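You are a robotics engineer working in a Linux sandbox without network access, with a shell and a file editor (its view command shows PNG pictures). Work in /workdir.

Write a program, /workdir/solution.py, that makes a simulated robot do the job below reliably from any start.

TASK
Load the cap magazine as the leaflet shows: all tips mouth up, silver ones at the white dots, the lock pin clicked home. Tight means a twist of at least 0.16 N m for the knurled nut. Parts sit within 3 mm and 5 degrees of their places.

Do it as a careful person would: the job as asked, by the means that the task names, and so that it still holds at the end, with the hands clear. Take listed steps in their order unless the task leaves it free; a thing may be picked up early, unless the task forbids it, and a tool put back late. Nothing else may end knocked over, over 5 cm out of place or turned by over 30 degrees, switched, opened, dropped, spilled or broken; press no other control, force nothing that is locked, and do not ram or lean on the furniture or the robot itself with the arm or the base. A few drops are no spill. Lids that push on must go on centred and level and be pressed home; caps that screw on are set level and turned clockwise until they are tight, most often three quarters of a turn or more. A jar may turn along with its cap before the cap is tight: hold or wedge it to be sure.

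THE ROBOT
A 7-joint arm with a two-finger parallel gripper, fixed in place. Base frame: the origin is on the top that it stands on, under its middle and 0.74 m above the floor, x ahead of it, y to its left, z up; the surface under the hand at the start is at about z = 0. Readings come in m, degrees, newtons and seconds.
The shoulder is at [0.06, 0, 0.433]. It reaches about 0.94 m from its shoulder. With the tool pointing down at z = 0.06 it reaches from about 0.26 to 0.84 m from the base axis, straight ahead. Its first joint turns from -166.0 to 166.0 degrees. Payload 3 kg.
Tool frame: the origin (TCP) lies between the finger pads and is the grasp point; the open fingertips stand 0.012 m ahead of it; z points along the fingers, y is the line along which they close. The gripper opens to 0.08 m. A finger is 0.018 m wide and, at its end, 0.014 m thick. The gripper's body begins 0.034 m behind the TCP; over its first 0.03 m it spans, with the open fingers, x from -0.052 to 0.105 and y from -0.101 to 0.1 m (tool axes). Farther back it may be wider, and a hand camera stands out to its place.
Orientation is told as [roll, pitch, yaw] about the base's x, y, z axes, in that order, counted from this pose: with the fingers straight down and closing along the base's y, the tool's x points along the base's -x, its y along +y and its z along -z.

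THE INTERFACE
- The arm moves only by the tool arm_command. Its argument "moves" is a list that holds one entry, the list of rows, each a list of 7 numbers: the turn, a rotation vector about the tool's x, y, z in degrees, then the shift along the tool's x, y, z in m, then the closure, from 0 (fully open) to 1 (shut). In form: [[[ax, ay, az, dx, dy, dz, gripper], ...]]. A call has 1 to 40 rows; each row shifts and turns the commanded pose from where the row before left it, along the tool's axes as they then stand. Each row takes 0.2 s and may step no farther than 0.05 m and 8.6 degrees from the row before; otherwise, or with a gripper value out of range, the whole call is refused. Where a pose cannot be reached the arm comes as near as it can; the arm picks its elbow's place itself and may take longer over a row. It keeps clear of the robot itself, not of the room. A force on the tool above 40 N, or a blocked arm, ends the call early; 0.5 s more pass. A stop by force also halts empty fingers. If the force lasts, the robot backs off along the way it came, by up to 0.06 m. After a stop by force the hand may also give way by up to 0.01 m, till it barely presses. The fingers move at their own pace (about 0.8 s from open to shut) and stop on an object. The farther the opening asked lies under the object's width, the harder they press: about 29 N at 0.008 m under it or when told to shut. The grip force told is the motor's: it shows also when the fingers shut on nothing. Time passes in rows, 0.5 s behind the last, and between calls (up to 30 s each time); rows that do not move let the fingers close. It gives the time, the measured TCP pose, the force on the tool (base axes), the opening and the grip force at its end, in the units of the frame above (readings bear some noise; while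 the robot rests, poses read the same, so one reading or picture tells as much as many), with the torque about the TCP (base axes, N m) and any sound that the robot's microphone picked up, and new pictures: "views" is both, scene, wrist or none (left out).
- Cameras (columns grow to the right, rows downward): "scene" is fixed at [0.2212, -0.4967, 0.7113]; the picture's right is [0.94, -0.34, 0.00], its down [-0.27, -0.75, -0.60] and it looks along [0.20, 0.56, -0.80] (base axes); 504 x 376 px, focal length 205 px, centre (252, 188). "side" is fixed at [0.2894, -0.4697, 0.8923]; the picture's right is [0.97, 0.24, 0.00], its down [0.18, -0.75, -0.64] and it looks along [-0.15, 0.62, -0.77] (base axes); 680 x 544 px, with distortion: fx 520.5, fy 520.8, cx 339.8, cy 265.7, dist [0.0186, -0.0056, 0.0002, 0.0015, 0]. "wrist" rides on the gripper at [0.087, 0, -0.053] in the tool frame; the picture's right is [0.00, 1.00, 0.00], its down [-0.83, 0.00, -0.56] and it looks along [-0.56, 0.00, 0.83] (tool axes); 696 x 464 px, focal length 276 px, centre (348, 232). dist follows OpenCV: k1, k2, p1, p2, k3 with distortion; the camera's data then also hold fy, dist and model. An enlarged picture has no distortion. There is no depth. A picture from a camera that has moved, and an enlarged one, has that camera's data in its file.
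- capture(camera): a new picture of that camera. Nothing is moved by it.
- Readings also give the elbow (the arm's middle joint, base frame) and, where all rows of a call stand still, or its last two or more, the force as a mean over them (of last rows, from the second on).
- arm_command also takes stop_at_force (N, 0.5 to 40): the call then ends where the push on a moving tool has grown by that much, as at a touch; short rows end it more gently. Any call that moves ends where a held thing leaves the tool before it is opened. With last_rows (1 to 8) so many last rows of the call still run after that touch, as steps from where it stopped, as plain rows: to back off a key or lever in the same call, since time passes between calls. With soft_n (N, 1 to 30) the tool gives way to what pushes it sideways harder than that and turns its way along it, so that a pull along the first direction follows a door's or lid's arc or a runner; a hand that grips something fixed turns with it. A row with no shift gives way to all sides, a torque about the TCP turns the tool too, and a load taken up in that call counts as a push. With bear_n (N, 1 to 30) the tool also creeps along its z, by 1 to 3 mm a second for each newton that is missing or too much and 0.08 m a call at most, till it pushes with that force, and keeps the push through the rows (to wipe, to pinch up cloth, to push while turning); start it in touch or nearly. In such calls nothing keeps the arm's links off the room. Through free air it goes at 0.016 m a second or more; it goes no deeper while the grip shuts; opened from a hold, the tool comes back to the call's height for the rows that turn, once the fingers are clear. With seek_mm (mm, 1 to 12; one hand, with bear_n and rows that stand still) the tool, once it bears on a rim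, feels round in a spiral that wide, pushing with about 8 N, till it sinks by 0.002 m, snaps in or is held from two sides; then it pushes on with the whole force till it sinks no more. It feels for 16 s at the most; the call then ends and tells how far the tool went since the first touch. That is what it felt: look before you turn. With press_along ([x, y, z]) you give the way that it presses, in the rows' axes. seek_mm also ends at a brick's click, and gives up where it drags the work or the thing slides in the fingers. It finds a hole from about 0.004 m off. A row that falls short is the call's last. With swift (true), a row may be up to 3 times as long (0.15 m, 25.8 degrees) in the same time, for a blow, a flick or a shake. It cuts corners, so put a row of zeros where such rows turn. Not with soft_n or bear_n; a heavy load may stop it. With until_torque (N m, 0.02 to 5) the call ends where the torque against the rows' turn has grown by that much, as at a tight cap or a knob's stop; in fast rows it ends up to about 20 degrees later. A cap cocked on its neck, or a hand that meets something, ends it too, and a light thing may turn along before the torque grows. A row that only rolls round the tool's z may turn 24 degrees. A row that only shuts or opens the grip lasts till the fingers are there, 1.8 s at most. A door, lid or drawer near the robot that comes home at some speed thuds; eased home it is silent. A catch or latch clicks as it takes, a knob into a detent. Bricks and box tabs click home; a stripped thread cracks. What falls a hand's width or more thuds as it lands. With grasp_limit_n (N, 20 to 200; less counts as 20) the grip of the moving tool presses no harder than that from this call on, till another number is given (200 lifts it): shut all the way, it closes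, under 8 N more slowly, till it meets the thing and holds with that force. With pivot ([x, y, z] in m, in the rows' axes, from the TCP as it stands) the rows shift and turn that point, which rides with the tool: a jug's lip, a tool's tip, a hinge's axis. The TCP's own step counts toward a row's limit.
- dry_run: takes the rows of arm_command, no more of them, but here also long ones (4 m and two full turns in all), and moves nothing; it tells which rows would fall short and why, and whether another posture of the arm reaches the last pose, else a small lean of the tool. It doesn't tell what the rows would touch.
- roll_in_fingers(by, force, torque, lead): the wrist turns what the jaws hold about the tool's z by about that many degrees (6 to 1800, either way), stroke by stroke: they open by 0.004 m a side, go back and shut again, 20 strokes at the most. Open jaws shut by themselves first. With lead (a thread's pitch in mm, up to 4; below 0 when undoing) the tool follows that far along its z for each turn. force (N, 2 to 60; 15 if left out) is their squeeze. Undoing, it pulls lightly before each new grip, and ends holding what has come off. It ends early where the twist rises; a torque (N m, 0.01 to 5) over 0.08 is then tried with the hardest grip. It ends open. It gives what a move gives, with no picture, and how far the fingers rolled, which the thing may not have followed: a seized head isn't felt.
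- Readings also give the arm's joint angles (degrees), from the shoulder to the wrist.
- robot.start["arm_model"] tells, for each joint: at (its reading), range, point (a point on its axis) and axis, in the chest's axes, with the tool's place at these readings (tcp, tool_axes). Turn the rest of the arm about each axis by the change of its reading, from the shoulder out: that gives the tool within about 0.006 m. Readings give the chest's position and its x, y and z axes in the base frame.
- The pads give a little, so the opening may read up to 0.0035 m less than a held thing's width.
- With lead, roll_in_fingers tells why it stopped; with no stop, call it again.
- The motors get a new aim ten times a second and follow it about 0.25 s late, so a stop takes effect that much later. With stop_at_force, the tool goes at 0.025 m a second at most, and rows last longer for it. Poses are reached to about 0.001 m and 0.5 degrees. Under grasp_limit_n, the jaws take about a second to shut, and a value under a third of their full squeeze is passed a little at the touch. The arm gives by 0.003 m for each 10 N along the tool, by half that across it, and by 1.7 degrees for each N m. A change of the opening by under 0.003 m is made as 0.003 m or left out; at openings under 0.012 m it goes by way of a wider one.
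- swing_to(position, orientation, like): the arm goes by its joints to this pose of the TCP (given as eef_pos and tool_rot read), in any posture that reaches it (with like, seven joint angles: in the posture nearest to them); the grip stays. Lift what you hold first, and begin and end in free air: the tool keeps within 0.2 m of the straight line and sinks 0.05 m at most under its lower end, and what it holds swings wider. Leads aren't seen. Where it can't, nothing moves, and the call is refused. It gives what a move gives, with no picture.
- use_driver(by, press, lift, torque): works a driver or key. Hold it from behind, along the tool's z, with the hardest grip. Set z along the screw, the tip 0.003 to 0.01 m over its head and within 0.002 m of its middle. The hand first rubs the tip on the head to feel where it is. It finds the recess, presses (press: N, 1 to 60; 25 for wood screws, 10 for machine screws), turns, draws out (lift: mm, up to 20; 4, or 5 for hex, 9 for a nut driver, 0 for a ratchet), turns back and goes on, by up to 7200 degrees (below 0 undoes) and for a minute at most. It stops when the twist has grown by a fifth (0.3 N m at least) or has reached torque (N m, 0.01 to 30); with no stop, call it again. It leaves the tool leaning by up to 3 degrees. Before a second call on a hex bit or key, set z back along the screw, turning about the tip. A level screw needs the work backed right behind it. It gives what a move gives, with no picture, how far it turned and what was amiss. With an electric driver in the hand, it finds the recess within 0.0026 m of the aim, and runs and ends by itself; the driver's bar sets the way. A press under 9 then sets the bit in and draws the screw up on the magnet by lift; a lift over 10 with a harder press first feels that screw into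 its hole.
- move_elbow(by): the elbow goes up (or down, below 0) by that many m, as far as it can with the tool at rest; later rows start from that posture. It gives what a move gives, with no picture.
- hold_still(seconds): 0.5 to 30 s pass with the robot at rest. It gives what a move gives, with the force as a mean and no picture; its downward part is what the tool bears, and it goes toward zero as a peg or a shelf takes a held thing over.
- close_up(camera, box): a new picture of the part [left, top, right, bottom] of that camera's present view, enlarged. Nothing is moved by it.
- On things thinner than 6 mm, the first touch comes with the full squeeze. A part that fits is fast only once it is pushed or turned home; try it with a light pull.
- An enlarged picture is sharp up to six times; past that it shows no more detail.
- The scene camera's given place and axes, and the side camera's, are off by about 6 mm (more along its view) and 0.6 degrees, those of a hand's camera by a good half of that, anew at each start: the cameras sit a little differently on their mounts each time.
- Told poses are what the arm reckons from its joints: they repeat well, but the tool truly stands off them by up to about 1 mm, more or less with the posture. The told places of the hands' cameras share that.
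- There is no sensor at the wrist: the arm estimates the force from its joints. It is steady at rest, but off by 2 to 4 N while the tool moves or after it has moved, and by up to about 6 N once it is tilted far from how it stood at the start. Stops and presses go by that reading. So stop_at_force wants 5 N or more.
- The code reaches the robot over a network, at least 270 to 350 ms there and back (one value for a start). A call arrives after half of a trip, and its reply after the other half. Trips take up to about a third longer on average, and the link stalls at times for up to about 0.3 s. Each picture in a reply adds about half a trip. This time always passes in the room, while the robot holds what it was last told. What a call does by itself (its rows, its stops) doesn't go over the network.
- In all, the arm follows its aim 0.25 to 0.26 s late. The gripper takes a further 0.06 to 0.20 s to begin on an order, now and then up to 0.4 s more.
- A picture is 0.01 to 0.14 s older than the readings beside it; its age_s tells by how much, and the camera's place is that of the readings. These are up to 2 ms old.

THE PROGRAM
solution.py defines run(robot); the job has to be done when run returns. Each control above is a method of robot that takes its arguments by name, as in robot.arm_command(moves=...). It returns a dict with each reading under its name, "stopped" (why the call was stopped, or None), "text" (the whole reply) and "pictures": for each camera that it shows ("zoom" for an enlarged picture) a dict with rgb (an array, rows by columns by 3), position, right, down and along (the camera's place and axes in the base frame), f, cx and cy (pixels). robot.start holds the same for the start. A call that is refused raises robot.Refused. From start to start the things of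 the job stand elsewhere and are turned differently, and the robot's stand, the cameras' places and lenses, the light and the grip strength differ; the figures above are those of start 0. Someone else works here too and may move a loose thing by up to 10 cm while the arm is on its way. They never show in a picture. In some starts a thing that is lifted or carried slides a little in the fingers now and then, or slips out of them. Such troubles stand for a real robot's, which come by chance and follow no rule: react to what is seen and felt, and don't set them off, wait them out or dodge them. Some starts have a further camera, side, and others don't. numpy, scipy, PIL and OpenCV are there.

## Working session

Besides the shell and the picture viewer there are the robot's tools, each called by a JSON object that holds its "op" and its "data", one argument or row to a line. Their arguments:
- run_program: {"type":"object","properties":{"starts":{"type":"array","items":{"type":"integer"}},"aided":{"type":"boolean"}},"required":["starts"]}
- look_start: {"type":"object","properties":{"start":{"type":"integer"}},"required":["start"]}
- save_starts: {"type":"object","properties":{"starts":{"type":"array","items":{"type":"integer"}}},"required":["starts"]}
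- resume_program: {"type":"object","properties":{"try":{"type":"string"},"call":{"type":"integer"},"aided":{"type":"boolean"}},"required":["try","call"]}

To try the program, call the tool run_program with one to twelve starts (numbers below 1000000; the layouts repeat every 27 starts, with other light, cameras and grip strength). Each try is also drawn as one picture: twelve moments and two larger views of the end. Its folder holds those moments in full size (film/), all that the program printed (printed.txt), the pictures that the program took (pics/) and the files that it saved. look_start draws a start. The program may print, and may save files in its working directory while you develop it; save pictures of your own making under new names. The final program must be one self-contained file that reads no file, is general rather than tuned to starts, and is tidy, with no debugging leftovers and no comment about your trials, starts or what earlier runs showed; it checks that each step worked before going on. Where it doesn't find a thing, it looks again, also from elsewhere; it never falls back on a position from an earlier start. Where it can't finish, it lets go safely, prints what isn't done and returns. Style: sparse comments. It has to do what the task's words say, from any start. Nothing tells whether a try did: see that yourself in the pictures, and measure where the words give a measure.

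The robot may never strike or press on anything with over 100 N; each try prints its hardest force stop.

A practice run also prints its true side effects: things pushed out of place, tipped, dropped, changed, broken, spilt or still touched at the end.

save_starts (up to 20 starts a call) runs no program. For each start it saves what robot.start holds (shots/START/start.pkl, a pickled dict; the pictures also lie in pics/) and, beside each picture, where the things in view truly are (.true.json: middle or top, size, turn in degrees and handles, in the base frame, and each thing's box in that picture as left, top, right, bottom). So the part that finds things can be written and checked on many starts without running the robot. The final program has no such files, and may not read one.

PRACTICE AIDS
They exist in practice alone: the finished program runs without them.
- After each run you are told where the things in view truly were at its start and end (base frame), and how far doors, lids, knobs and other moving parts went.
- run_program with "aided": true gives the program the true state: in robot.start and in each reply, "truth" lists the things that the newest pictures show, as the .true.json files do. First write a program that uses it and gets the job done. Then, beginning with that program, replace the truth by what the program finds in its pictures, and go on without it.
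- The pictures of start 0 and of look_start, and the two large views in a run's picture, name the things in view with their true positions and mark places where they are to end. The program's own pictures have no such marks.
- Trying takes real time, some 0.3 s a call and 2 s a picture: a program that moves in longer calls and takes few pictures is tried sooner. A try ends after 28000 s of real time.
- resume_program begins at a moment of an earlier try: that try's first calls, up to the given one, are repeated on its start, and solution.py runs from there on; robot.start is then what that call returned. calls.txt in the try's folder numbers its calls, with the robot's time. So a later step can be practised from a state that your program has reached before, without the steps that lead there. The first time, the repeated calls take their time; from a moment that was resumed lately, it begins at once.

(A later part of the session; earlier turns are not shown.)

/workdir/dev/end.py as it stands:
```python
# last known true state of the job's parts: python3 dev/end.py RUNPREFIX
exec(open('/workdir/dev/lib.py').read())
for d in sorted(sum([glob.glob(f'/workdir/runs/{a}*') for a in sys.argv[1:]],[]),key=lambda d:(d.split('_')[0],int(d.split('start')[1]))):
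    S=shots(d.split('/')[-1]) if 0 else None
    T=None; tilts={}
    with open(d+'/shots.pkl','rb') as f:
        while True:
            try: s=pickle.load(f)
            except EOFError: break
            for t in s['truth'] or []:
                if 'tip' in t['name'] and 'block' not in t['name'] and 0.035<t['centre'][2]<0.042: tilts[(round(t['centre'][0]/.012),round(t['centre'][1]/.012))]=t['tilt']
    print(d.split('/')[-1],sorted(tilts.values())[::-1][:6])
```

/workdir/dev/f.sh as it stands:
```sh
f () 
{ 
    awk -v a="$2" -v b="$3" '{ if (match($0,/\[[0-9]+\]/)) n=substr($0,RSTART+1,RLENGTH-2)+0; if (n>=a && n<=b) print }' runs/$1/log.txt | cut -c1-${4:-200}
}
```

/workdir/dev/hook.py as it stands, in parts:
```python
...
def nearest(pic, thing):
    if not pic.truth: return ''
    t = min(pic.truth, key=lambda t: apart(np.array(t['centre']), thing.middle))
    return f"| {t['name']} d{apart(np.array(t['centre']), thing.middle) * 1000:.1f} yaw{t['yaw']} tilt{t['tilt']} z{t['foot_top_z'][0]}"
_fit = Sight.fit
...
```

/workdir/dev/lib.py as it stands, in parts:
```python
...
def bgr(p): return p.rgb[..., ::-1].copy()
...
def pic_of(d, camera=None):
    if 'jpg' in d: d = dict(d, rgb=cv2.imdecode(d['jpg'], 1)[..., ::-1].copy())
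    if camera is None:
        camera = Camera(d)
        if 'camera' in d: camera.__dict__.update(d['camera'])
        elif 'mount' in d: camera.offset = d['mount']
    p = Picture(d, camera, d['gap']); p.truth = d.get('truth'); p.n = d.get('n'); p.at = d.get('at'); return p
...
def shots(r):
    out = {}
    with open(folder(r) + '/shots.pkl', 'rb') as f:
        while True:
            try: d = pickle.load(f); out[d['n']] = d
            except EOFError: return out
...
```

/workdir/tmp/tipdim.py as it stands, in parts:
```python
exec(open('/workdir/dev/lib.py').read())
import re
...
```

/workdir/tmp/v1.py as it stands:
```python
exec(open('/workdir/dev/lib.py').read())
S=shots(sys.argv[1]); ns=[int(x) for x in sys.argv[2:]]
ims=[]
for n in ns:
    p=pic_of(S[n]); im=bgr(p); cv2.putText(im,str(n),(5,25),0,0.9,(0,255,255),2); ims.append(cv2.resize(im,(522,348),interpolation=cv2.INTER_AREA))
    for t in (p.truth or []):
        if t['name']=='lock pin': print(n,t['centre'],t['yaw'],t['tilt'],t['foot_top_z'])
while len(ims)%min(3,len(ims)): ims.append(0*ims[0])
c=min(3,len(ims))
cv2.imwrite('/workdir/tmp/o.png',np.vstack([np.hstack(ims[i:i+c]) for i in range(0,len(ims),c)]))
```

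{"op": "run_program", "data": {
  "starts": [0,2,5,6,9,24],
  "aided": true
}}

```text
start 0: the program ran to its end; ended at 1268 s after 1015 calls; force stops 0; side effects: none; picture: runs/033_start0/film.png
truly, at the start (base frame, m): pocket wheel middle [0.132, 0.306, 0.013], turned -45.0 degrees; copper tip middle [0.204, 0.45, 0.012], turned 34.0 degrees; copper tip middle [0.319, 0.648, 0.012], turned -71.0 degrees; copper tip middle [0.264, 0.512, 0.016], turned -94.0 degrees; copper tip middle [0.266, 0.552, 0.016], turned -94.0 degrees; copper tip middle [0.303, 0.509, 0.016], turned -94.0 degrees; copper tip middle [0.215, 0.664, 0.012], turned 104.0 degrees; silver tip middle [0.158, -0.121, 0.012], turned 87.0 degrees; silver tip middle [0.113, -0.149, 0.012], turned 6.0 degrees; silver tip middle [0.224, -0.204, 0.012], turned 5.0 degrees; silver tip middle [0.419, -0.07, 0.012], turned -32.0 degrees; drum cover middle [0.237, 0.005, 0.009], turned -160.0 degrees; knurled nut middle [0.466, 0.049, 0.008], turned 4.0 degrees; lock pin middle [0.375, 0.044, 0.008], turned 65.0 degrees; pin block middle [0.369, 0.01, 0.011], turned -75.0 degrees; leaflet middle [0.523, 0.333, 0.133], turned -71.0 degrees
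truly, at the end (base frame, m): pocket wheel middle [0.275, 0.2, 0.039], turned -90.0 degrees; copper tip middle [0.204, 0.45, 0.012], turned 34.0 degrees; copper tip middle [0.319, 0.648, 0.012], turned -71.0 degrees; copper tip middle [0.264, 0.512, 0.016], turned -94.0 degrees; copper tip middle [0.266, 0.552, 0.016], turned -94.0 degrees; copper tip middle [0.303, 0.509, 0.016], turned -94.0 degrees; copper tip middle [0.215, 0.664, 0.012], turned 104.0 degrees; silver tip middle [0.158, -0.121, 0.012], turned 87.0 degrees; silver tip middle [0.098, -0.144, 0.008], turned 112.0 degrees; silver tip middle [0.205, -0.187, 0.008], turned 54.0 degrees; silver tip middle [0.29, 0.156, 0.038], turned -170.0 degrees; drum cover middle [0.237, 0.005, 0.009], turned -160.0 degrees; knurled nut middle [0.466, 0.049, 0.008], turned 4.0 degrees; lock pin middle [0.375, 0.044, 0.008], turned 65.0 degrees; coated tip block middle [0.26, -0.12, 0.008], turned -90.0 degrees; pin block middle [0.369, 0.01, 0.011], turned -75.0 degrees
Stopped: the silver tip is no longer where it was. Still to be fitted: silver tip, silver tip, silver tip, copper tip, copper tip, copper tip, copper tip, copper tip, copper tip, cover, nut, pin. The nut is not tightened.

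start 2: the program ran to its end; ended at 1401 s after 843 calls; force stops 0; side effects: none; picture: runs/033_start2/film.png
truly, at the start (base frame, m): pocket wheel middle [0.317, 0.459, 0.013], turned -29.0 degrees; copper tip middle [0.116, 0.525, 0.012], turned 22.0 degrees; copper tip middle [0.311, 0.79, 0.012], turned 56.0 degrees; copper tip middle [0.26, 0.6, 0.016], turned -90.0 degrees; copper tip middle [0.321, 0.673, 0.012], turned -55.0 degrees; copper tip middle [0.388, 0.62, 0.012], turned -59.0 degrees; copper tip middle [0.321, 0.724, 0.012], turned 123.0 degrees; silver tip middle [0.251, -0.144, 0.012], turned 155.0 degrees; silver tip middle [0.32, -0.047, 0.012], turned -122.0 degrees; silver tip middle [0.366, 0.006, 0.012], turned -102.0 degrees; drum cover middle [0.237, 0.105, 0.009], turned -160.0 degrees; knurled nut middle [0.488, 0.537, 0.008], turned 36.0 degrees; lock pin middle [0.39, 0.204, 0.008], turned 56.0 degrees; leaflet middle [0.534, 0.187, 0.133], turned -94.0 degrees; pin block middle [0.36, 0.13, 0.011], turned -90.0 degrees
truly, at the end (base frame, m): pocket wheel middle [0.275, 0.3, 0.039], turned -90.0 degrees; copper tip middle [0.313, 0.272, 0.038], turned 32.0 degrees; copper tip middle [0.26, 0.256, 0.038], turned 136.0 degrees; copper tip middle [0.322, 0.299, 0.038], turned 170.0 degrees; copper tip middle [0.237, 0.328, 0.038], turned -35.0 degrees; copper tip middle [0.261, 0.344, 0.038], turned -11.0 degrees; copper tip middle [0.237, 0.273, 0.038], turned 133.0 degrees; silver tip middle [0.313, 0.327, 0.038], turned 84.0 degrees; silver tip middle [0.228, 0.3, 0.038], turned -38.0 degrees; silver tip middle [0.289, 0.255, 0.038], turned -81.0 degrees; silver tip middle [0.29, 0.345,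 0.038], turned -8.0 degrees; drum cover middle [0.275, 0.286, 0.06], turned -91.0 degrees; knurled nut middle [0.275, 0.3, 0.077], turned 28.0 degrees; lock pin middle [0.275, 0.22, 0.054], turned -25.0 degrees; pin block middle [0.36, 0.13, 0.011], turned -90.0 degrees; leaflet middle [0.534, 0.187, 0.133], turned -94.0 degrees

start 5: the program ran to its end; ended at 1027 s after 590 calls; force stops 0; side effects: none; picture: runs/033_start5/film.png
truly, at the start (base frame, m): pocket wheel middle [0.29, 0.481, 0.013], turned -147.0 degrees; copper tip middle [0.14, 0.566, 0.012], turned 143.0 degrees; copper tip middle [0.074, 0.606, 0.012], turned -144.0 degrees; copper tip middle [0.26, 0.6, 0.016], turned -90.0 degrees; copper tip middle [0.424, 0.534, 0.012], turned 68.0 degrees; copper tip middle [0.428, 0.603, 0.012], turned 46.0 degrees; copper tip middle [0.491, 0.576, 0.012], turned -66.0 degrees; silver tip middle [0.174, -0.01, 0.012], turned 104.0 degrees; silver tip middle [0.322, -0.016, 0.012], turned -92.0 degrees; silver tip middle [0.364, -0.041, 0.012], turned 74.0 degrees; silver tip middle [0.421, -0.003, 0.012], turned 74.0 degrees; drum cover middle [0.237, 0.105, 0.009], turned -160.0 degrees; knurled nut middle [0.383, 0.314, 0.008], turned -29.0 degrees; lock pin middle [0.361, 0.069, 0.008], turned 82.0 degrees; copper tip block middle [0.26, 0.62, 0.008], turned -90.0 degrees
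truly, at the end (base frame, m): pocket wheel middle [0.275, 0.3, 0.039], turned -90.0 degrees; copper tip middle [0.314, 0.272, 0.038], turned -70.0 degrees; copper tip middle [0.237, 0.327, 0.038], turned -105.0 degrees; copper tip middle [0.322, 0.299, 0.038], turned -19.0 degrees; copper tip middle [0.26, 0.344, 0.038], turned 8.0 degrees; copper tip middle [0.237, 0.271, 0.038], turned 77.0 degrees; copper tip middle [0.26, 0.255, 0.038], turned -125.0 degrees; silver tip middle [0.228, 0.3, 0.038], turned -76.0 degrees; silver tip middle [0.289, 0.344, 0.038], turned 8.0 degrees; silver tip middle [0.313, 0.327, 0.038], turned 74.0 degrees; silver tip middle [0.29, 0.255, 0.038], turned 104.0 degrees; drum cover middle [0.275, 0.286, 0.06], turned -90.0 degrees; knurled nut middle [0.275, 0.3, 0.077], turned -29.0 degrees; lock pin middle [0.275, 0.22, 0.054], turned -9.0 degrees; pin block middle [0.36, 0.13, 0.011], turned -90.0 degrees; leaflet middle [0.558, 0.248, 0.133], turned -96.0 degrees

start 6: the program ran to its end; ended at 1494 s after 963 calls; force stops 1, the hardest at 40 N; side effects: none; picture: runs/033_start6/film.png
truly, at the start (base frame, m): pocket wheel middle [0.036, 0.325, 0.013], turned -84.0 degrees; copper tip middle [0.046, 0.509, 0.012], turned -120.0 degrees; copper tip middle [0.086, 0.57, 0.012], turned -16.0 degrees; copper tip middle [0.198, 0.526, 0.012], turned 131.0 degrees; copper tip middle [0.225, 0.706, 0.012], turned 174.0 degrees; copper tip middle [0.373, 0.591, 0.016], turned -74.0 degrees; copper tip middle [0.426, 0.615, 0.012], turned 105.0 degrees; silver tip middle [0.162, -0.079, 0.016], turned -87.0 degrees; silver tip middle [0.16, -0.039, 0.016], turned -87.0 degrees; silver tip middle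 [0.373, 0.008, 0.012], turned 119.0 degrees; silver tip middle [0.2, -0.036, 0.016], turned -87.0 degrees; drum cover middle [0.235, 0.105, 0.009], turned -162.0 degrees; knurled nut middle [0.423, 0.24, 0.008], turned 167.0 degrees; lock pin middle [0.385, 0.187, 0.008], turned -129.0 degrees
truly, at the end (base frame, m): pocket wheel middle [0.275, 0.3, 0.039], turned -90.0 degrees; copper tip middle [0.322, 0.299, 0.038], turned -91.0 degrees; copper tip middle [0.237, 0.327, 0.038], turned 24.0 degrees; copper tip middle [0.313, 0.272, 0.038], turned 165.0 degrees; copper tip middle [0.261, 0.344, 0.038], turned 124.0 degrees; copper tip middle [0.237, 0.272, 0.038], turned -44.0 degrees; copper tip middle [0.26, 0.255, 0.038], turned -175.0 degrees; silver tip middle [0.29, 0.344, 0.038], turned 18.0 degrees; silver tip middle [0.228, 0.3, 0.038], turned 33.0 degrees; silver tip middle [0.29, 0.255, 0.038], turned -161.0 degrees; silver tip middle [0.313, 0.327, 0.038], turned -83.0 degrees; drum cover middle [0.275, 0.286, 0.06], turned -90.0 degrees; knurled nut middle [0.275, 0.3, 0.077], turned -174.0 degrees; lock pin middle [0.275, 0.22, 0.054], turned 35.0 degrees; pin block middle [0.36, 0.13, 0.011], turned -90.0 degrees; leaflet middle [0.579, 0.325, 0.133], turned -87.0 degrees

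start 9: the program ran to its end; ended at 1340 s after 756 calls; force stops 0; side effects: none; picture: runs/033_start9/film.png
truly, at the start (base frame, m): pocket wheel middle [0.391, 0.517, 0.013], turned -91.0 degrees; copper tip middle [0.071, 0.503, 0.012], turned -36.0 degrees; copper tip middle [0.286, 0.753, 0.012], turned -56.0 degrees; copper tip middle [0.252, 0.607, 0.016], turned -88.0 degrees; copper tip middle [0.175, 0.723, 0.012], turned -18.0 degrees; copper tip middle [0.292, 0.608, 0.016], turned -88.0 degrees; copper tip middle [0.236, 0.502, 0.012], turned 101.0 degrees; silver tip middle [0.37, 0.041, 0.012], turned -4.0 degrees; silver tip middle [0.19, -0.006, 0.016], turned -111.0 degrees; silver tip middle [0.251, -0.111, 0.012], turned 154.0 degrees; silver tip middle [0.309, -0.046, 0.012], turned 52.0 degrees; drum cover middle [0.237, 0.105, 0.009], turned -160.0 degrees; knurled nut middle [0.098, 0.582, 0.008], turned -39.0 degrees; lock pin middle [0.428, 0.066, 0.008], turned -27.0 degrees; pin block middle [0.36, 0.13, 0.011], turned -90.0 degrees; leaflet middle [0.59, 0.256, 0.133], turned -90.0 degrees
truly, at the end (base frame, m): pocket wheel middle [0.275, 0.3, 0.039], turned -91.0 degrees; copper tip middle [0.313, 0.272, 0.038], turned -76.0 degrees; copper tip middle [0.259, 0.256, 0.038], turned -176.0 degrees; copper tip middle [0.262, 0.345, 0.038], turned -78.0 degrees; copper tip middle [0.237, 0.273, 0.038], turned 150.0 degrees; copper tip middle [0.238, 0.328, 0.038], turned -27.0 degrees; copper tip middle [0.322, 0.3, 0.038], turned -11.0 degrees; silver tip middle [0.289, 0.255, 0.038], turned 66.0 degrees; silver tip middle [0.228, 0.301, 0.038], turned 22.0 degrees; silver tip middle [0.29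, 0.345, 0.038], turned -125.0 degrees; silver tip middle [0.314, 0.328, 0.038], turned -172.0 degrees; drum cover middle [0.275, 0.286, 0.06], turned -90.0 degrees; knurled nut middle [0.275, 0.3, 0.077], turned -79.0 degrees; lock pin middle [0.275, 0.22, 0.054], turned -78.0 degrees; pin block middle [0.36, 0.13, 0.011], turned -90.0 degrees; coated tip block middle [0.201, -0.032, 0.008], turned -111.0 degrees

start 24: the program ran to its end; ended at 1382 s after 871 calls; force stops 0; side effects: none; picture: runs/033_start24/film.png
truly, at the start (base frame, m): pocket wheel middle [0.221, 0.562, 0.013], turned -156.0 degrees; copper tip middle [0.059, 0.596, 0.012], turned 69.0 degrees; copper tip middle [0.058, 0.733, 0.012], turned 163.0 degrees; copper tip middle [0.346, 0.632, 0.012], turned 174.0 degrees; copper tip middle [0.144, 0.746, 0.012], turned 90.0 degrees; copper tip middle [0.463, 0.611, 0.012], turned -55.0 degrees; copper tip middle [0.212, 0.787, 0.012], turned 66.0 degrees; silver tip middle [0.26, 0.008, 0.012], turned 40.0 degrees; silver tip middle [0.24, 0.1, 0.016], turned -90.0 degrees; silver tip middle [0.436, 0.083, 0.012], turned 22.0 degrees; silver tip middle [0.365, 0.144, 0.012], turned 87.0 degrees; drum cover middle [0.212, 0.211, 0.009], turned -157.0 degrees; knurled nut middle [0.383, 0.551, 0.008], turned -169.0 degrees; lock pin middle [0.38, 0.297, 0.008], turned 25.0 degrees; pin block middle [0.36, 0.23, 0.011], turned -90.0 degrees; leaflet middle [0.555, 0.336, 0.133], turned -80.0 degrees
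truly, at the end (base frame, m): pocket wheel middle [0.275, 0.4, 0.039], turned -91.0 degrees; copper tip middle [0.312, 0.372, 0.038], turned -102.0 degrees; copper tip middle [0.26, 0.445, 0.038], turned -168.0 degrees; copper tip middle [0.321, 0.4, 0.038], turned -116.0 degrees; copper tip middle [0.237, 0.428, 0.038], turned -20.0 degrees; copper tip middle [0.236, 0.372, 0.038], turned 54.0 degrees; copper tip middle [0.259, 0.355, 0.038], turned 89.0 degrees; silver tip middle [0.227, 0.4, 0.038], turned 20.0 degrees; silver tip middle [0.289, 0.445, 0.038], turned 180.0 degrees; silver tip middle [0.313, 0.427, 0.038], turned 33.0 degrees; silver tip middle [0.289, 0.355, 0.038], turned 126.0 degrees; drum cover middle [0.275, 0.386, 0.06], turned -90.0 degrees; knurled nut middle [0.275, 0.4, 0.077], turned -168.0 degrees; lock pin middle [0.275, 0.32, 0.054], turned 111.0 degrees; pin block middle [0.36, 0.23, 0.011], turned -90.0 degrees; leaflet middle [0.555, 0.336, 0.133], turned -80.0 degrees
```

```bash
cd /workdir && python3 dev/sum.py 033 | cut -c1-170; python3 dev/end.py 033
```

```text
== 033_start0 layout 0 END real 686
   57 wheel | posture is [  48.2   34.4   11.   147.5 -103.8    6.3 -118.9]
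   99 silver tip | posture is [  38.3   28.7  -15.9  148.  -127.7   -8.  -117.7]
   140 silver tip | [157] t222.3 [224.4, -203.3, 64.7] F [-4.1, -0.7, 4.2] gap 0.0 stopped in row 4: the held thing left the tool; the commanded pose is now the measured 
   140 silver tip | TROUBLE in take[158]: the silver tip slipped out of the fingers
   209 silver tip | [225] t306.2 [101.2, -162.5, 66.0] F [-2.9, 1.1, 1.2] gap 0.0 stopped in row 5: the held thing left the tool; the commanded pose is now the measured o
   209 silver tip | TROUBLE in take[226]: the silver tip slipped out of the fingers
   282 silver tip | posture is [-51.   30.2   4.3 163.6 -67.2  29.3  23.9]
   282 silver tip | TROUBLE in take[288]: the silver tip is no longer where it was
   344 silver tip | posture is [-43.3  30.   -1.5 164.2 -63.9  26.   22.1]
   344 silver tip | TROUBLE in take[350]: the silver tip is no longer where it was
   406 silver tip | posture is [-43.1  30.1  -1.9 164.  -63.4  25.8  21.3]
   406 silver tip | TROUBLE in take[412]: the silver tip is no longer where it was
   468 silver tip | posture is [-43.4  30.   -1.5 164.2 -63.4  25.9  21.5]
   468 silver tip | TROUBLE in take[474]: the silver tip is no longer where it was
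   529 silver tip | posture is [-43.   29.9  -1.7 164.2 -63.4  25.9  21.6]
   529 silver tip | TROUBLE in take[535]: the silver tip is no longer where it was
   590 silver tip | posture is [-43.8  30.1  -1.2 164.  -63.7  26.3  21.6]
   590 silver tip | TROUBLE in take[596]: the silver tip is no longer where it was
   650 silver tip | posture is [-43.8  30.   -1.5 164.1 -63.8  26.   21.5]
   650 silver tip | TROUBLE in take[656]: the silver tip is no longer where it was
   707 silver tip | posture is [-50.2  30.1   3.5 163.6 -67.1  28.8  23.7]
   707 silver tip | TROUBLE in take[713]: the silver tip is no longer where it was
   763 silver tip | posture is [-49.7  30.2   3.4 163.6 -66.9  28.9  23.9]
   763 silver tip | TROUBLE in take[769]: the silver tip is no longer where it was
   825 silver tip | posture is [-43.7  29.9  -1.3 164.1 -63.5  26.1  21.6]
   825 silver tip | TROUBLE in take[831]: the silver tip is no longer where it was
   882 silver tip | posture is [-50.2  30.2   3.8 163.6 -67.   29.   23.5]
   882 silver tip | TROUBLE in take[888]: the silver tip is no longer where it was
   943 silver tip | posture is [-43.2  30.   -1.5 164.  -63.3  26.2  21.4]
   943 silver tip | TROUBLE in take[949]: the silver tip is no longer where it was
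   1005 silver tip | posture is [-43.5  30.   -1.6 164.1 -64.   25.9  22. ]
   1005 silver tip | TROUBLE in take[1011]: the silver tip is no longer where it was
== 033_start2 layout 2 END real 610
   97 silver tip | TROUBLE in take[103]: the silver tip is no longer where it was
   223 silver tip | posture is [ 95.4  58.9 -40.9 164.2 151.2  44.8 -85.1]
   283 silver tip | TROUBLE in take[298]: the silver tip was not gripped well
   345 silver tip | dry run refuses would fall short: row 5 (row 5: the arm would meet the robot's body; short by 0.003 m and 0.0 degrees; another posture of the arm reac
   345 silver tip | TROUBLE in take[348]: the arm does not reach that pose
   470 copper tip | hold[495] copper tip moved [-1.7, -0.0, 1.2] turned [-0.   0.3 -0. ] now [-2.0, -0.0, 15.3] q0.68/0.88 gap 14.7
   566 copper tip | hold[585] copper tip moved [-0.7, -0.0, 0.4] turned [-0.   3.6  0. ] now [3.3, -0.0, 13.1] q0.76/0.83 gap 14.3
   566 copper tip | hold[594] copper tip moved [1.0, 0.0, 2.4] turned [0. 2. 0.] now [4.3, -0.0, 15.5] q0.61/0.96 gap 14.3
   618 cover | posture is [ 61.3  35.4 -12.5 153.7 140.1  11.1  50.5]
   704 pin | [762] t1263.1 [274.7, 300.2, 89.3] F [-0.9, 1.3, -0.9] gap 28.7 stopped in row 28: the torque grew by the amount asked; the commanded pose is now the measure
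   704 pin | set_down[779] t1294.2 real558 pin[275.0, 220.1, 55.0]
   704 pin | TROUBLE in install[795]: the pin needs another grip
== 033_start5 layout 5 END real 467
   227 copper tip | hold[248] copper tip moved [-0.9, -0.0, 0.4] turned [-0.  -3.6  0. ] now [-1.8, -0.2, 15.0] q0.68/0.74 gap 14.8
   409 cover | posture is [ 59.7  35.4 -11.6 153.4 141.5  10.5  48.1]
   488 pin | [545] t956.8 [274.2, 299.9, 88.2] F [-0.3, 2.8, 0.4] gap 28.8 stopped in row 37: the torque grew by the amount asked; the commanded pose is now the measured 
== 033_start6 layout 6 END real 690
   124 silver tip | TROUBLE in take[141]: the silver tip slipped out of the fingers
   124 silver tip | [143] t195.4 [201.4, -37.1, 81.2] F [0.5, -0.5, -1.0] gap 0.0 stopped: the held thing left the tool; the commanded pose is now the measured one
   124 silver tip | TROUBLE in inspect[143]: the arm was stopped on its way
   180 silver tip | posture is [ -16.1   34.8   -8.2  156.7 -144.1    0.4  -59.5]
   272 silver tip | dry run refuses would fall short: row 5 (row 5: the arm would meet the robot's body; short by 0.003 m and 0.0 degrees; another posture of the arm reac
   272 silver tip | TROUBLE in take[276]: the arm does not reach that pose
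   276 silver tip | dry run refuses would fall short: row 5 (row 5: the arm would meet the robot's body; short by 0.003 m and 0.0 degrees; another posture of the arm reac
   276 silver tip | TROUBLE in take[279]: the arm does not reach that pose
   279 silver tip | dry run refuses would fall short: row 5 (row 5: the arm would meet the robot's body; short by 0.007 m and 0.0 degrees; another posture of the arm reac
   279 silver tip | TROUBLE in take[281]: the arm does not reach that pose
   281 silver tip | dry run refuses would fall short: row 5 (row 5: the arm would meet the robot's body; short by 0.004 m and 0.0 degrees; another posture of the arm reac
   281 silver tip | TROUBLE in take[283]: the arm does not reach that pose
   320 silver tip | dry run refuses would fall short: row 5 (row 5: the arm would meet the robot's body; short by 0.008 m and 0.0 degrees; another posture of the arm reac
   320 silver tip | TROUBLE in take[323]: the arm does not reach that pose
   379 copper tip | hold[404] copper tip moved [-0.6, -0.1, 3.3] turned [ 0.  -4.7  0. ] now [-1.0, -0.5, 17.9] q0.47/0.68 gap 14.2
   451 copper tip | TROUBLE in take[463]: the copper tip was not gripped well
   611 copper tip | posture is [ 44.   24.9  -5.  159.1 -50.2  -4.8 -70.3]
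   646 cover | posture is [ 60.7  35.4 -12.1 153.9 140.7  10.9  49.5]
   646 cover | hold[686] cover moved [0.7, -0.0, 4.6] turned [-0.2  2.9  3.6] now [1.5, -0.4, 18.2] q0.25/0.90 gap 29.3
   729 pin | [797] t1222.8 [274.5, 298.9, 89.1] F [-0.5, -0.3, 0.8] gap 29.1 stopped in row 3: the torque grew by the amount asked; the commanded pose is now the measured
   729 pin | hold[817] pin moved [-0.9, 0.3, 4.4] turned [ 0.  -7.2 -0. ] now [-0.4, 0.3, 13.9] q0.27/0.67 gap 14.4
   729 pin | [831] t1286.0 [287.2, 218.9, 89.6] seek  [0.0022, -0.0002, -0.0044]
   729 pin | TROUBLE in install[834]: the pin does not go into the post
   834 pin | [849] t1324.3 [295.3, 216.8, 92.4] seek  [0.0, -0.0029, -0.0007]
   834 pin | TROUBLE in install[853]: the pin does not go into the post
   853 pin | hold[860] pin moved [2.1, -0.4, -1.1] turned [-0.  13.1 -0. ] now [1.4, -0.3, 12.5] q0.55/0.64 gap 14.4
   853 pin | TROUBLE in install[861]: the pin has slid in the fingers
   861 pin | set_down[861] t1339.4 real620 pin[274.8, 219.3, 55.0]
   861 pin | TROUBLE in install[880]: the pin needs another grip
   920 pin | [929] t1441.4 [510.4, -31.2, 15.1] F [-0.6, 0.8, 1.0] gap 30.0 stopped in row 6: the force on the tool passed its limit at 40 N (the readings are from after 
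   920 pin | [952] t1477.6 [281.7, 218.6, 76.2] seek  [-0.0015, 0.0008, -0.0105] | st
== 033_start9 layout 9 END real 593
   121 silver tip | [151] t221.0 [313.2, 327.7, 52.7] seek  [-0.0009, -0.0005, -0.0102] | s
   194 silver tip | [216] t320.2 [357.7, 108.6, 94.9] F [1.1, 0.1, -1.1] gap 0.0 stopped: the held thing left the tool; the commanded pose is now the measured one
   194 silver tip | posture is [ 60.7  35.3  -8.6 155.8  75.7 -19.   52.2]
   194 silver tip | TROUBLE in install[216]: the arm was stopped on its way
   261 silver tip | set_down[274] t392.8 real184 silver tip[228.8, 300.4, 26.0]
   261 silver tip | TROUBLE in install[296]: the silver tip needs another grip
   535 copper tip | posture is [ 83.7  29.  -10.7 160.8  45.5 -11.8  49.4]
   567 cover | posture is [ 61.4  35.4 -12.5 153.6 139.3  11.1  51.3]
   567 cover | posture is [ 86.8  24.9 -19.3 151.8  61.    9.1  78.5]
   614 nut | hold[634] nut moved [0.6, 0.1, -0.3] turned [-0.  -3.2  0. ] now [0.1, 0.4, 6.6] q0.80/0.80 gap 29.6
   644 pin | [714] t1273.9 [275.1, 300.5, 87.8] F [-2.2, -0.6, 2.1] gap 28.8 stopped in row 37: the torque grew by the amount asked; the commanded pose is now the measure
== 033_start24 layout 24 END real 652
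   422 copper tip | [438] t600.7 [209.5, 783.7, 74.5] F [0.2, 1.2, 2.0] gap 0.0 stopped in row 5: the held thing left the tool; the commanded pose is now the measured one
   422 copper tip | TROUBLE in take[439]: the copper tip slipped out of the fingers
   484 copper tip | hold[504] copper tip moved [0.1, -0.1, -1.2] turned [-0.  20.3 -0. ] now [-7.6, -0.1, 2.5] q0.32/0.77 gap 14.8
   484 copper tip | set_down[504] t684.8 real334 copper tip[260.2, 354.4, 26.0]
   484 copper tip | TROUBLE in install[521]: the copper tip needs another grip
   573 cover | posture is [  35.9   35.7    2.8  146.1 -132.9    2.5   -8.7]
   656 pin | [733] t1179.3 [275.2, 399.9, 89.5] F [-0.9, 1.7, -0.1] gap 28.6 stopped in row 4: the torque grew by the amount asked; the commanded pose is now the measured
   656 pin | set_down[753] t1212.5 real570 pin[273.6, 319.4, 55.0]
   656 pin | TROUBLE in install[772]: the pin needs another grip
   772 pin | [793] t1273.5 [454.0, -7.1, 65.0] F [-1.0, 0.8, -0.1] gap 0.0 stopped: the held thing left the tool; the commanded pose is now the measured one
   772 pin | posture is [  -0.5   31.4    2.8  143.5 -128.2   32.5  -10.1]
   772 pin | TROUBLE in install[793]: the arm was stopped on its way
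033_start0 [0]
033_start2 [0, 0, 0, 0, 0, 0]
033_start5 [0, 0, 0, 0, 0, 0]
033_start6 [0, 0, 0, 0, 0, 0]
033_start9 [0, 0, 0, 0, 0, 0]
033_start24 [88, 0, 0, 0, 0, 0]
```

```bash
cd /workdir && . dev/f.sh; f 033_start0 226 290 190 | grep -v "^identify\|^scan\|fit.*block\|fit.* tip pitch0 q0.[0-4]" | grep -v "seated\|^  fit.* tip pitch0" | tail -42
```

```text
  fit[251] pin pitch90 q0.13 [30.8, 179.4, 8.0] yaw-0.1 tint [-0.71  0.04 -0.  ] | pocket wheel d236.1 yaw-90.0 tilt0 z0.026
  -> nothing
  fit[252] silver tip pitch90 q0.09 [87.3, 176.7, 8.0] yaw166.6 tint [-0.43  0.04 -0.02] | pocket wheel d201.4 yaw-90.0 tilt0 z0.026
  fit[252] nut pitch0 q0.06 [76.4, 190.2, 0.0] yaw0.0 tint [-0.41  0.02 -0.01] | pocket wheel d198.9 yaw-90.0 tilt0 z0.026
  fit[252] pin pitch90 q0.13 [73.3, 179.2, 8.0] yaw179.8 tint [-0.53  0.04 -0.02] | pocket wheel d211.8 yaw-90.0 tilt0 z0.026
  -> nothing
  fit[253] silver tip pitch90 q0.08 [8.1, 175.9, 8.0] yaw157.4 tint [-0.57  0.01 -0.01] | pocket wheel d279.6 yaw-90.0 tilt0 z0.026
  fit[253] pin pitch90 q0.17 [-15.8, 179.4, 8.0] yaw-0.1 tint [-0.57  0.01 -0.  ] | pocket wheel d282.6 yaw-90.0 tilt0 z0.026
  -> nothing
  fit[257] cover pitch0 q0.98 [250.3, 10.0, 0.0] yaw-160.0 tint [ 0.11  0.28 -0.03] | drum cover d14.2 yaw-160.0 tilt0 z0.0
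  -> cover
  -> square block
  -> pin block
  fit[260] silver tip pitch90 q0.42 [469.5, 56.8, 8.0] yaw-111.8 tint [-0.98  0.37 -0.07] | knurled nut d4.4 yaw4.0 tilt0 z0.0
  fit[260] nut pitch0 q0.76 [466.6, 49.2, 0.0] yaw0.0 tint [-1.02  0.37 -0.07] | knurled nut d0.7 yaw4.0 tilt0 z0.0
  fit[260] pin pitch90 q0.21 [456.4, 38.5, 8.0] yaw47.1 tint [-0.97  0.37 -0.07] | knurled nut d5.2 yaw4.0 tilt0 z0.0
  -> nut
  fit[261] silver tip pitch90 q0.60 [378.0, 43.0, 8.0] yaw155.3 tint [-0.46  1.7  -0.54] | lock pin d9.9 yaw65.0 tilt90 z-0.004
  fit[261] pin pitch90 q0.85 [374.5, 44.4, 8.0] yaw154.2 tint [-0.48  1.7  -0.55] | lock pin d9.6 yaw65.0 tilt90 z-0.004
  -> pin
  fit[262] silver tip pitch90 q0.80 [214.2, -193.6, 8.0] yaw144.2 tint [ 0.07  0.43 -0.03] | silver tip d1.7 yaw54.0 tilt90 z-0.003
  -> silver tip
  fit[263] silver tip pitch90 q0.56 [160.0, -110.2, 8.0] yaw-100.3 tint [-0.47  0.35 -0.01] | silver tip d2.1 yaw87.0 tilt0 z0.0
  -> silver tip
  fit[268] silver tip pitch90 q0.40 [109.2, -141.5, 8.0] yaw-166.2 tint [-0.19  0.43 -0.03] | silver tip d1.5 yaw112.0 tilt90 z-0.003
  -> nothing
  fit[273] silver tip pitch90 q0.89 [108.1, -138.9, 8.0] yaw-158.4 tint [-0.02  0.45 -0.04] | silver tip d2.0 yaw112.0 tilt90 z-0.003
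  -> silver tip
  missing [] loose 17 offset [0.06 1.2  0.48 0.13 0.24 0.02] at [86.4, 0.2, -53.5]
study[273] t352.4 real182 silver tip [96.0, -143.7, 8.0] 0.025
locate[282] t365.7 real186  silver tip [96.0, -143.7, 8.0] 0.025
  fit[276] silver tip pitch90 q0.73 [108.1, -139.3, 8.0] yaw-158.2 tint [ 0.    0.44 -0.03] | silver tip d1.9 yaw112.0 tilt90 z-0.003
  -> silver tip [108.1, -139.3, 8.0] axis [-0.93 -0.37 -0.  ] q [0.34 0.35 0.9  0.89 0.68 0.75 0.77 0.7  0.47 0.5  0.43 0.57 0.28 0.28 0.38 0.31 0.33 0.28 0.37 0.61 0.75 0.73]
search[282] t365.7 real189 silver tip [101.1, -162.5, 65.9]
install[282] t365.7 real189 silver tip[313.3, 227.6, 26.0]
take[282] t365.7 real192 silver tip[158.2, -120.9, 0.0] 
  come[283] to [160.3, -120.9, 26.4] yaw0 tilt35 cost105 way [60.0, 0.0, 35.0] q [-56.  22.  19. 162. -48.  37.  13.]
  posture is [-51.   30.2   4.3 163.6 -67.2  29.3  23.9]
  TROUBLE in take[288]: the silver tip is no longer where it was
  TROUBLE in install[288]: the silver tip is no longer where it was
take_stock[288] t381.3 real197
inspect[290] t384.1 real198
```

```bash
cd /workdir && python3 tmp/v1.py 033_start0 287 349 286 2>&1 | tail -2
```

```text
             ~^^^
KeyError: 286
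```

```bash
cd /workdir && . dev/f.sh; f 033_start0 284 288 190 | head;  f 033_start0 346 350 190 | head -5; f 033_start0 170 209 190 | grep -n "158\.\|160\.\|159\.\|157\." ; python3 tmp/v1.py 033_start0 263 287 349 2>&1 | tail -2
```

```text
  fit[287] silver tip pitch0 q0.00 [157.2, -129.9, 0.0] yaw0.0 tint [-0.76  0.48 -0.04] | silver tip d9.0 yaw87.0 tilt0 z0.0
  TROUBLE in take[288]: the silver tip is no longer where it was
  TROUBLE in install[288]: the silver tip is no longer where it was
take_stock[288] t381.3 real197
  fit[349] silver tip pitch0 q0.00 [156.9, -130.2, 0.0] yaw0.0 tint [-0.75  0.48 -0.05] | silver tip d9.3 yaw87.0 tilt0 z0.0
  TROUBLE in take[350]: the silver tip is no longer where it was
  TROUBLE in install[350]: the silver tip is no longer where it was
take_stock[350] t457.7 real241
10:  fit[173] tip pitch0 q0.51 [262.1, 157.2, 26.0] yaw0.0 tint [-0.55  2.72 -0.11] | silver tip d27.9 yaw-170.0 tilt0 z0.026
42:  fit[181] silver tip pitch90 q0.48 [219.0, 457.2, 8.0] yaw-158.2 tint [-0.28  1.33 -0.03] | copper tip d3.8 yaw34.0 tilt0 z0.0
74:  fit[189] cover pitch0 q0.98 [250.5, 9.9, 0.0] yaw-160.1 tint [ 0.11  0.28 -0.02] | drum cover d14.4 yaw-160.0 tilt0 z0.0
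75:  fit[189] square block pitch0 q0.10 [244.9, 36.8, 0.0] yaw-30.1 tint [ 0.1   0.29 -0.02] | drum cover d32.8 yaw-160.0 tilt0 z0.0
96:identify[193] t254.5 real132 [157.2, -129.6, 12.0] 
97:  fit[194] silver tip pitch0 q0.88 [158.4, -121.0, 0.0] yaw0.0 tint [-0.45  0.37 -0.01] | silver tip d0.4 yaw87.0 tilt0 z0.0
98:  fit[194] silver tip pitch90 q0.52 [160.3, -109.7, 8.0] yaw-99.9 tint [-0.47  0.35 -0.01] | silver tip d1.5 yaw87.0 tilt0 z0.0
111:  fit[200] silver tip pitch90 q0.50 [109.5, -159.7, 8.0] yaw88.2 tint [-0.03  0.45 -0.02] | silver tip d3.8 yaw6.0 tilt0 z0.0
287 [0.375, 0.044, 0.008] 65.0 90 [-0.004, 0.019]
349 [0.375, 0.044, 0.008] 65.0 90 [-0.004, 0.019]
```

View /workdir/tmp/o.png

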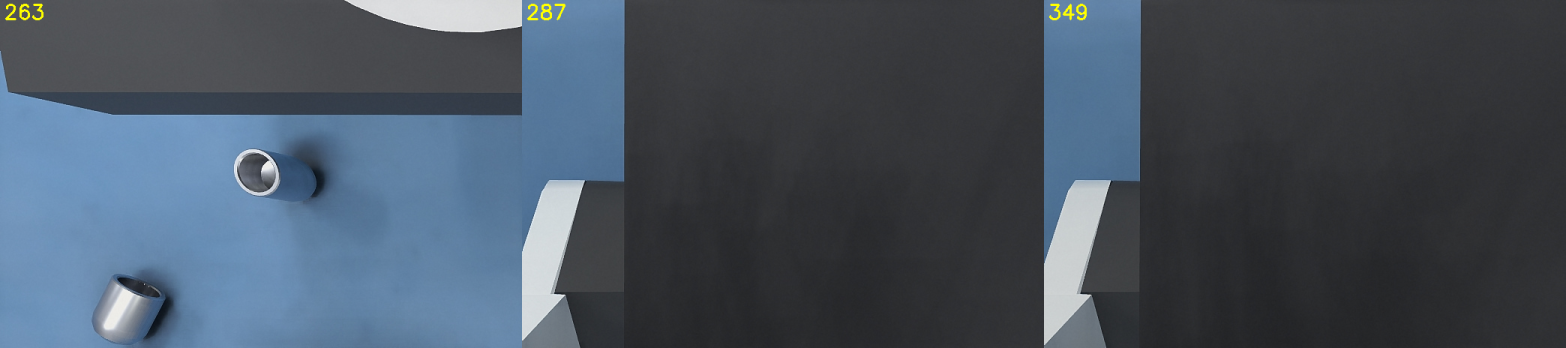

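```bash
cd /workdir && . dev/f.sh; f 033_start6 812 960 230 | grep -v "^identify\|^scan\|^  fit.*block\|^  fit.* tip\|-> \(nothing\|silver\|copper\|.*block\)" | awk '!/^  fit/ || /pin /' | cut -c1-230 | head -75
```

```text
  hold[817] pin moved [-0.9, 0.3, 4.4] turned [ 0.  -7.2 -0. ] now [-0.4, 0.3, 13.9] q0.27/0.67 gap 14.4
  come[817] to [285.3, 219.6, 73.2] yaw-180 tilt-47 cost24 way [0.0, 0.0, 35.0] q [  32.   22.    1.  143.   27.   60. -170.]
drift[821] t1257.4 real559 cover[274.7, 299.3, 51.0]
  -> [-0.6, -0.4, -0.3] q0.58
  hold[825] pin moved [-0.0, -0.3, 0.2] turned [-0.   0.6 -0. ] now [-0.5, -0.0, 14.1] q0.76/0.66 gap 14.4
sink[827] t1264.6 real564 [285.0, 218.9, 80.9]   0.003
  [828] t1266.0 [285.0, 219.1, 94.3] F [2.0, 0.2, 1.9] gap 14.4 stopped in row 3: FORCE; 
  [829] t1267.3 [285.0, 219.1, 94.3] F [1.1, 0.4, 2.5] gap 14.4 stopped in row 2: FORCE; 
  [831] t1286.0 [287.2, 218.9, 89.6] F [-1.3, 3.3, 5.6] gap 14.6 the tool went since the first touch: [0.0022, -0.0002, -0.0044]
  [832] t1287.2 [287.5, 218.9, 89.7] F [0.7, 0.4, -1.2] gap 14.6 stopped in row 2: FORCE; 
  -> False
  TROUBLE in install[834]: the pin does not go into the post
install[834] t1290.4 real586 pin[274.8, 219.3, 55.0]
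  come[834] to [285.5, 219.3, 73.2] yaw-180 tilt-47 cost13 way [0.0, 0.0, 35.0] q [  32.   22.    1.  142.   26.   61. -170.]
drift[837] t1293.1 real587 cover[274.7, 299.3, 51.0]
  -> [0.1, -0.3, 0.2] q0.61
  hold[841] pin moved [-0.1, 0.1, -0.5] turned [-0.   1.3  0. ] now [-0.6, 0.1, 13.5] q0.54/0.54 gap 14.6
  [845] t1303.0 [295.5, 219.8, 93.8] F [0.6, -0.3, 1.3] gap 14.6 stopped in row 3: FORCE; 
  [846] t1304.3 [295.6, 219.8, 93.8] F [0.7, -0.2, 2.1] gap 14.6 stopped in row 2: FORCE; 
sink[846] t1304.3 real593 [285.6, 219.1, 80.6]   0.003
  [847] t1305.5 [295.4, 219.8, 93.7] F [0.8, -0.2, 1.2] gap 14.6 stopped in row 2: FORCE; 
  [849] t1324.3 [295.3, 216.8, 92.4] F [3.8, 0.0, 7.3] gap 14.4 the tool went since the first touch: [0.0, -0.0029, -0.0007]
  [850] t1325.5 [294.1, 216.3, 92.7] F [0.0, 0.3, 1.5] gap 14.4 stopped in row 2: FORCE; 
  [851] t1326.8 [294.8, 216.2, 92.8] F [0.3, -0.4, 2.3] gap 14.4 stopped in row 2: FORCE; 
  -> False
  TROUBLE in install[853]: the pin does not go into the post
install[853] t1330.1 real615 pin[274.8, 219.3, 55.0]
  come[853] to [285.3, 217.6, 72.5] yaw-190 tilt-49 cost13 way [0.0, 0.0, 35.0] q [  32.   22.   -2.  144.   35.   61. -170.]
drift[856] t1333.0 real616 cover[274.7, 299.3, 51.0]
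  -> [-0.1, -0.2, -0.2] q0.63
  hold[860] pin moved [2.1, -0.4, -1.1] turned [-0.  13.1 -0. ] now [1.4, -0.3, 12.5] q0.55/0.64 gap 14.4
  TROUBLE in install[861]: the pin has slid in the fingers
install[861] t1339.4 real620 pin[274.8, 219.3, 55.0]
set_down[861] t1339.4 real620 pin[274.8, 219.3, 55.0]
  hold[863] pin moved [0.1, -0.1, -0.1] turned [-0.  -0.3 -0. ] now [1.5, -0.4, 12.4] q0.64/0.64 gap 14.4
  come[863] to [513.6, -37.8, 18.7] yaw-140 tilt28 cost30 way [0.0, 0.0, 35.0] q [ -75.   57.   42.  137.  -72.    6. -191.]
  hold[869] pin moved [0.0, 0.1, 0.2] turned [-0.   0.4  0. ] now [1.6, -0.3, 12.6] q0.68/0.46 gap 14.4
let_go[877] t1368.2 real640 
  TROUBLE in install[880]: the pin needs another grip
take_stock[880] t1372.6 real641
inspect[882] t1375.1 real642
seated[886] t1385.5 real644 pin[274.8, 219.3, 55.0]
  -> NOT SEEN q0.24
survey[887] real645
  fit[920] pin pitch90 q0.83 [522.7, -21.7, 8.0] yaw-139.5 tint [-0.24  1.74 -0.52] | lock pin d9.6 yaw131.0 tilt90 z-0.004
  -> pin
  missing [] loose 4 offset [0.13 1.36 4.8  0.33 0.13 0.09] at [86.9, -0.2, -53.4]
search[920] t1425.0 real663 pin [513.1, -37.7, 89.5]
install[920] t1425.0 real663 pin[274.8, 219.3, 55.0]
take[920] t1425.0 real664 pin[522.7, -21.7, 8.0] 
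  come[921] to [511.2, -31.5, 14.7] yaw-139 tilt46 cost42 way [0.0, 0.0, 35.0] q [-13.  33.   2. 138. 120.  40.  10.]
  fit[926] pin pitch90 q0.83 [522.1, -21.7, 8.0] yaw-138.7 tint [-0.56  1.71 -0.57] | lock pin d10.1 yaw131.0 tilt90 z-0.004
  [929] t1441.4 [510.4, -31.2, 15.1] F [-0.6, 0.8, 1.0] gap 30.0 stopped in row 6: the force on the tool passed its limit at 40 N (the readings are from after the stop); the commanded pose is now the measured one
  hold[935] pin moved [0.1, -0.3, 0.7] turned [ 0.  -1.3 -0. ] now [-0.7, -0.3, 10.1] q0.80/0.80 gap 14.6
  come[935] to [282.0, 217.8, 71.0] yaw-190 tilt-43 cost26 way [0.0, 0.0, 35.0] q [  26.   19.    6.  148.   33.   52. -167.]
drift[939] t1457.0 real673 cover[274.7, 299.3, 51.0]
  -> [0.3, -0.2, 0.1] q0.61
  hold[943] pin moved [0.1, 0.1, -0.0] turned [ 0.  -0.1  0. ] now [-0.6, -0.1, 10.1] q0.87/0.80 gap 14.6
sink[948] t1468.4 real679 [282.2, 217.8, 79.1]   0.003
  [949] t1469.7 [283.1, 218.1, 86.6] F [1.5, 0.5, 1.7] gap 14.6 stopped in row 2: FORCE; 
  [950] t1471.0 [283.1, 218.0, 86.6] F [1.2, 0.1, 1.6] gap 14.6 stopped in row 2: FORCE; 
  [952] t1477.6 [281.7, 218.6, 76.2] F [0.0, -0.4, 2.8] gap 14.6 the tool went since the first touch: [-0.0015, 0.0008, -0.0105] | stopped in row 3: it sank and bears again, or is held from two sides; the commanded pose is now the
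  -> True
  [955] t1482.2 [281.6, 218.7, 70.7] F [-0.2, -0.3, 3.4] gap 14.6 heard: snap | stopped in row 7: FORCE; 
let_go[956] t1483.2 real687 
seated[958] t1486.3 real688 pin[275.1, 219.1, 55.1]
  fit[959] pin pitch0 q0.84 [275.6, 219.3, 55.1] yaw-89.9 tint [-0.57  1.6  -0.52] | lock pin d0.9 yaw35.0 tilt0 z0.035
  -> [275.6, 219.3, 55.1] yaw-89.9 q0.89
withdraw[960] t1488.4 real689
END real 690
```

```bash
cd /workdir && . dev/f.sh; f 033_start6 818 840 230 | grep "fit\["; cat > tmp/v2.py <<'EOF'
exec(open('/workdir/dev/lib.py').read())
S=shots(sys.argv[1]); ns=[int(x) for x in sys.argv[3:]]
ims=[]
for n in ns:
    n=min(S,key=lambda k:abs(k-n-0.1)); p=pic_of(S[n]); im=bgr(p); cv2.putText(im,str(n),(5,25),0,0.9,(0,255,255),2); ims.append(cv2.resize(im,(522,348),interpolation=cv2.INTER_AREA))
    for t in (p.truth or []):
        if any(w in t['name'] for w in sys.argv[2].split(',')): print(n,t['name'],t['centre'],t['yaw'],t['tilt'],t['foot_top_z'])
while len(ims)%min(3,len(ims)): ims.append(0*ims[0])
c=min(3,len(ims))
cv2.imwrite('/workdir/tmp/o.png',np.vstack([np.hstack(ims[i:i+c]) for i in range(0,len(ims),c)]))
EOF
python3 tmp/v2.py 033_start6 "lock pin,cover" 817 822 825 838 841 860
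```

```text
  fit[822] cover pitch0 q0.59 [274.6, 298.8, 51.0] yaw-89.4 tint [ 0.17  0.46 -0.01] | pocket wheel d1.2 yaw-90.0 tilt0 z0.026
  fit[838] cover pitch0 q0.59 [274.5, 299.0, 51.0] yaw-83.3 tint [ 0.18  0.46 -0.01] | pocket wheel d1.1 yaw-90.0 tilt0 z0.026
817 drum cover [0.275, 0.286, 0.06] -90.0 0 [0.051, 0.069]
817 lock pin [0.378, 0.189, 0.073] -44.0 90 [0.064, 0.081]
822 drum cover [0.275, 0.286, 0.06] -90.0 0 [0.051, 0.069]
822 lock pin [0.281, 0.219, 0.125] 1.0 8 [0.104, 0.145]
825 drum cover [0.275, 0.286, 0.06] -90.0 0 [0.051, 0.069]
825 lock pin [0.281, 0.219, 0.089] 1.0 8 [0.068, 0.11]
838 drum cover [0.277, 0.286, 0.06] -84.0 0 [0.051, 0.069]
838 lock pin [0.281, 0.22, 0.125] 2.0 8 [0.104, 0.145]
841 drum cover [0.277, 0.286, 0.06] -84.0 0 [0.051, 0.069]
841 lock pin [0.281, 0.219, 0.09] 2.0 9 [0.069, 0.11]
860 drum cover [0.277, 0.286, 0.06] -83.0 0 [0.051, 0.069]
860 lock pin [0.282, 0.218, 0.089] -7.0 13 [0.068, 0.11]
```

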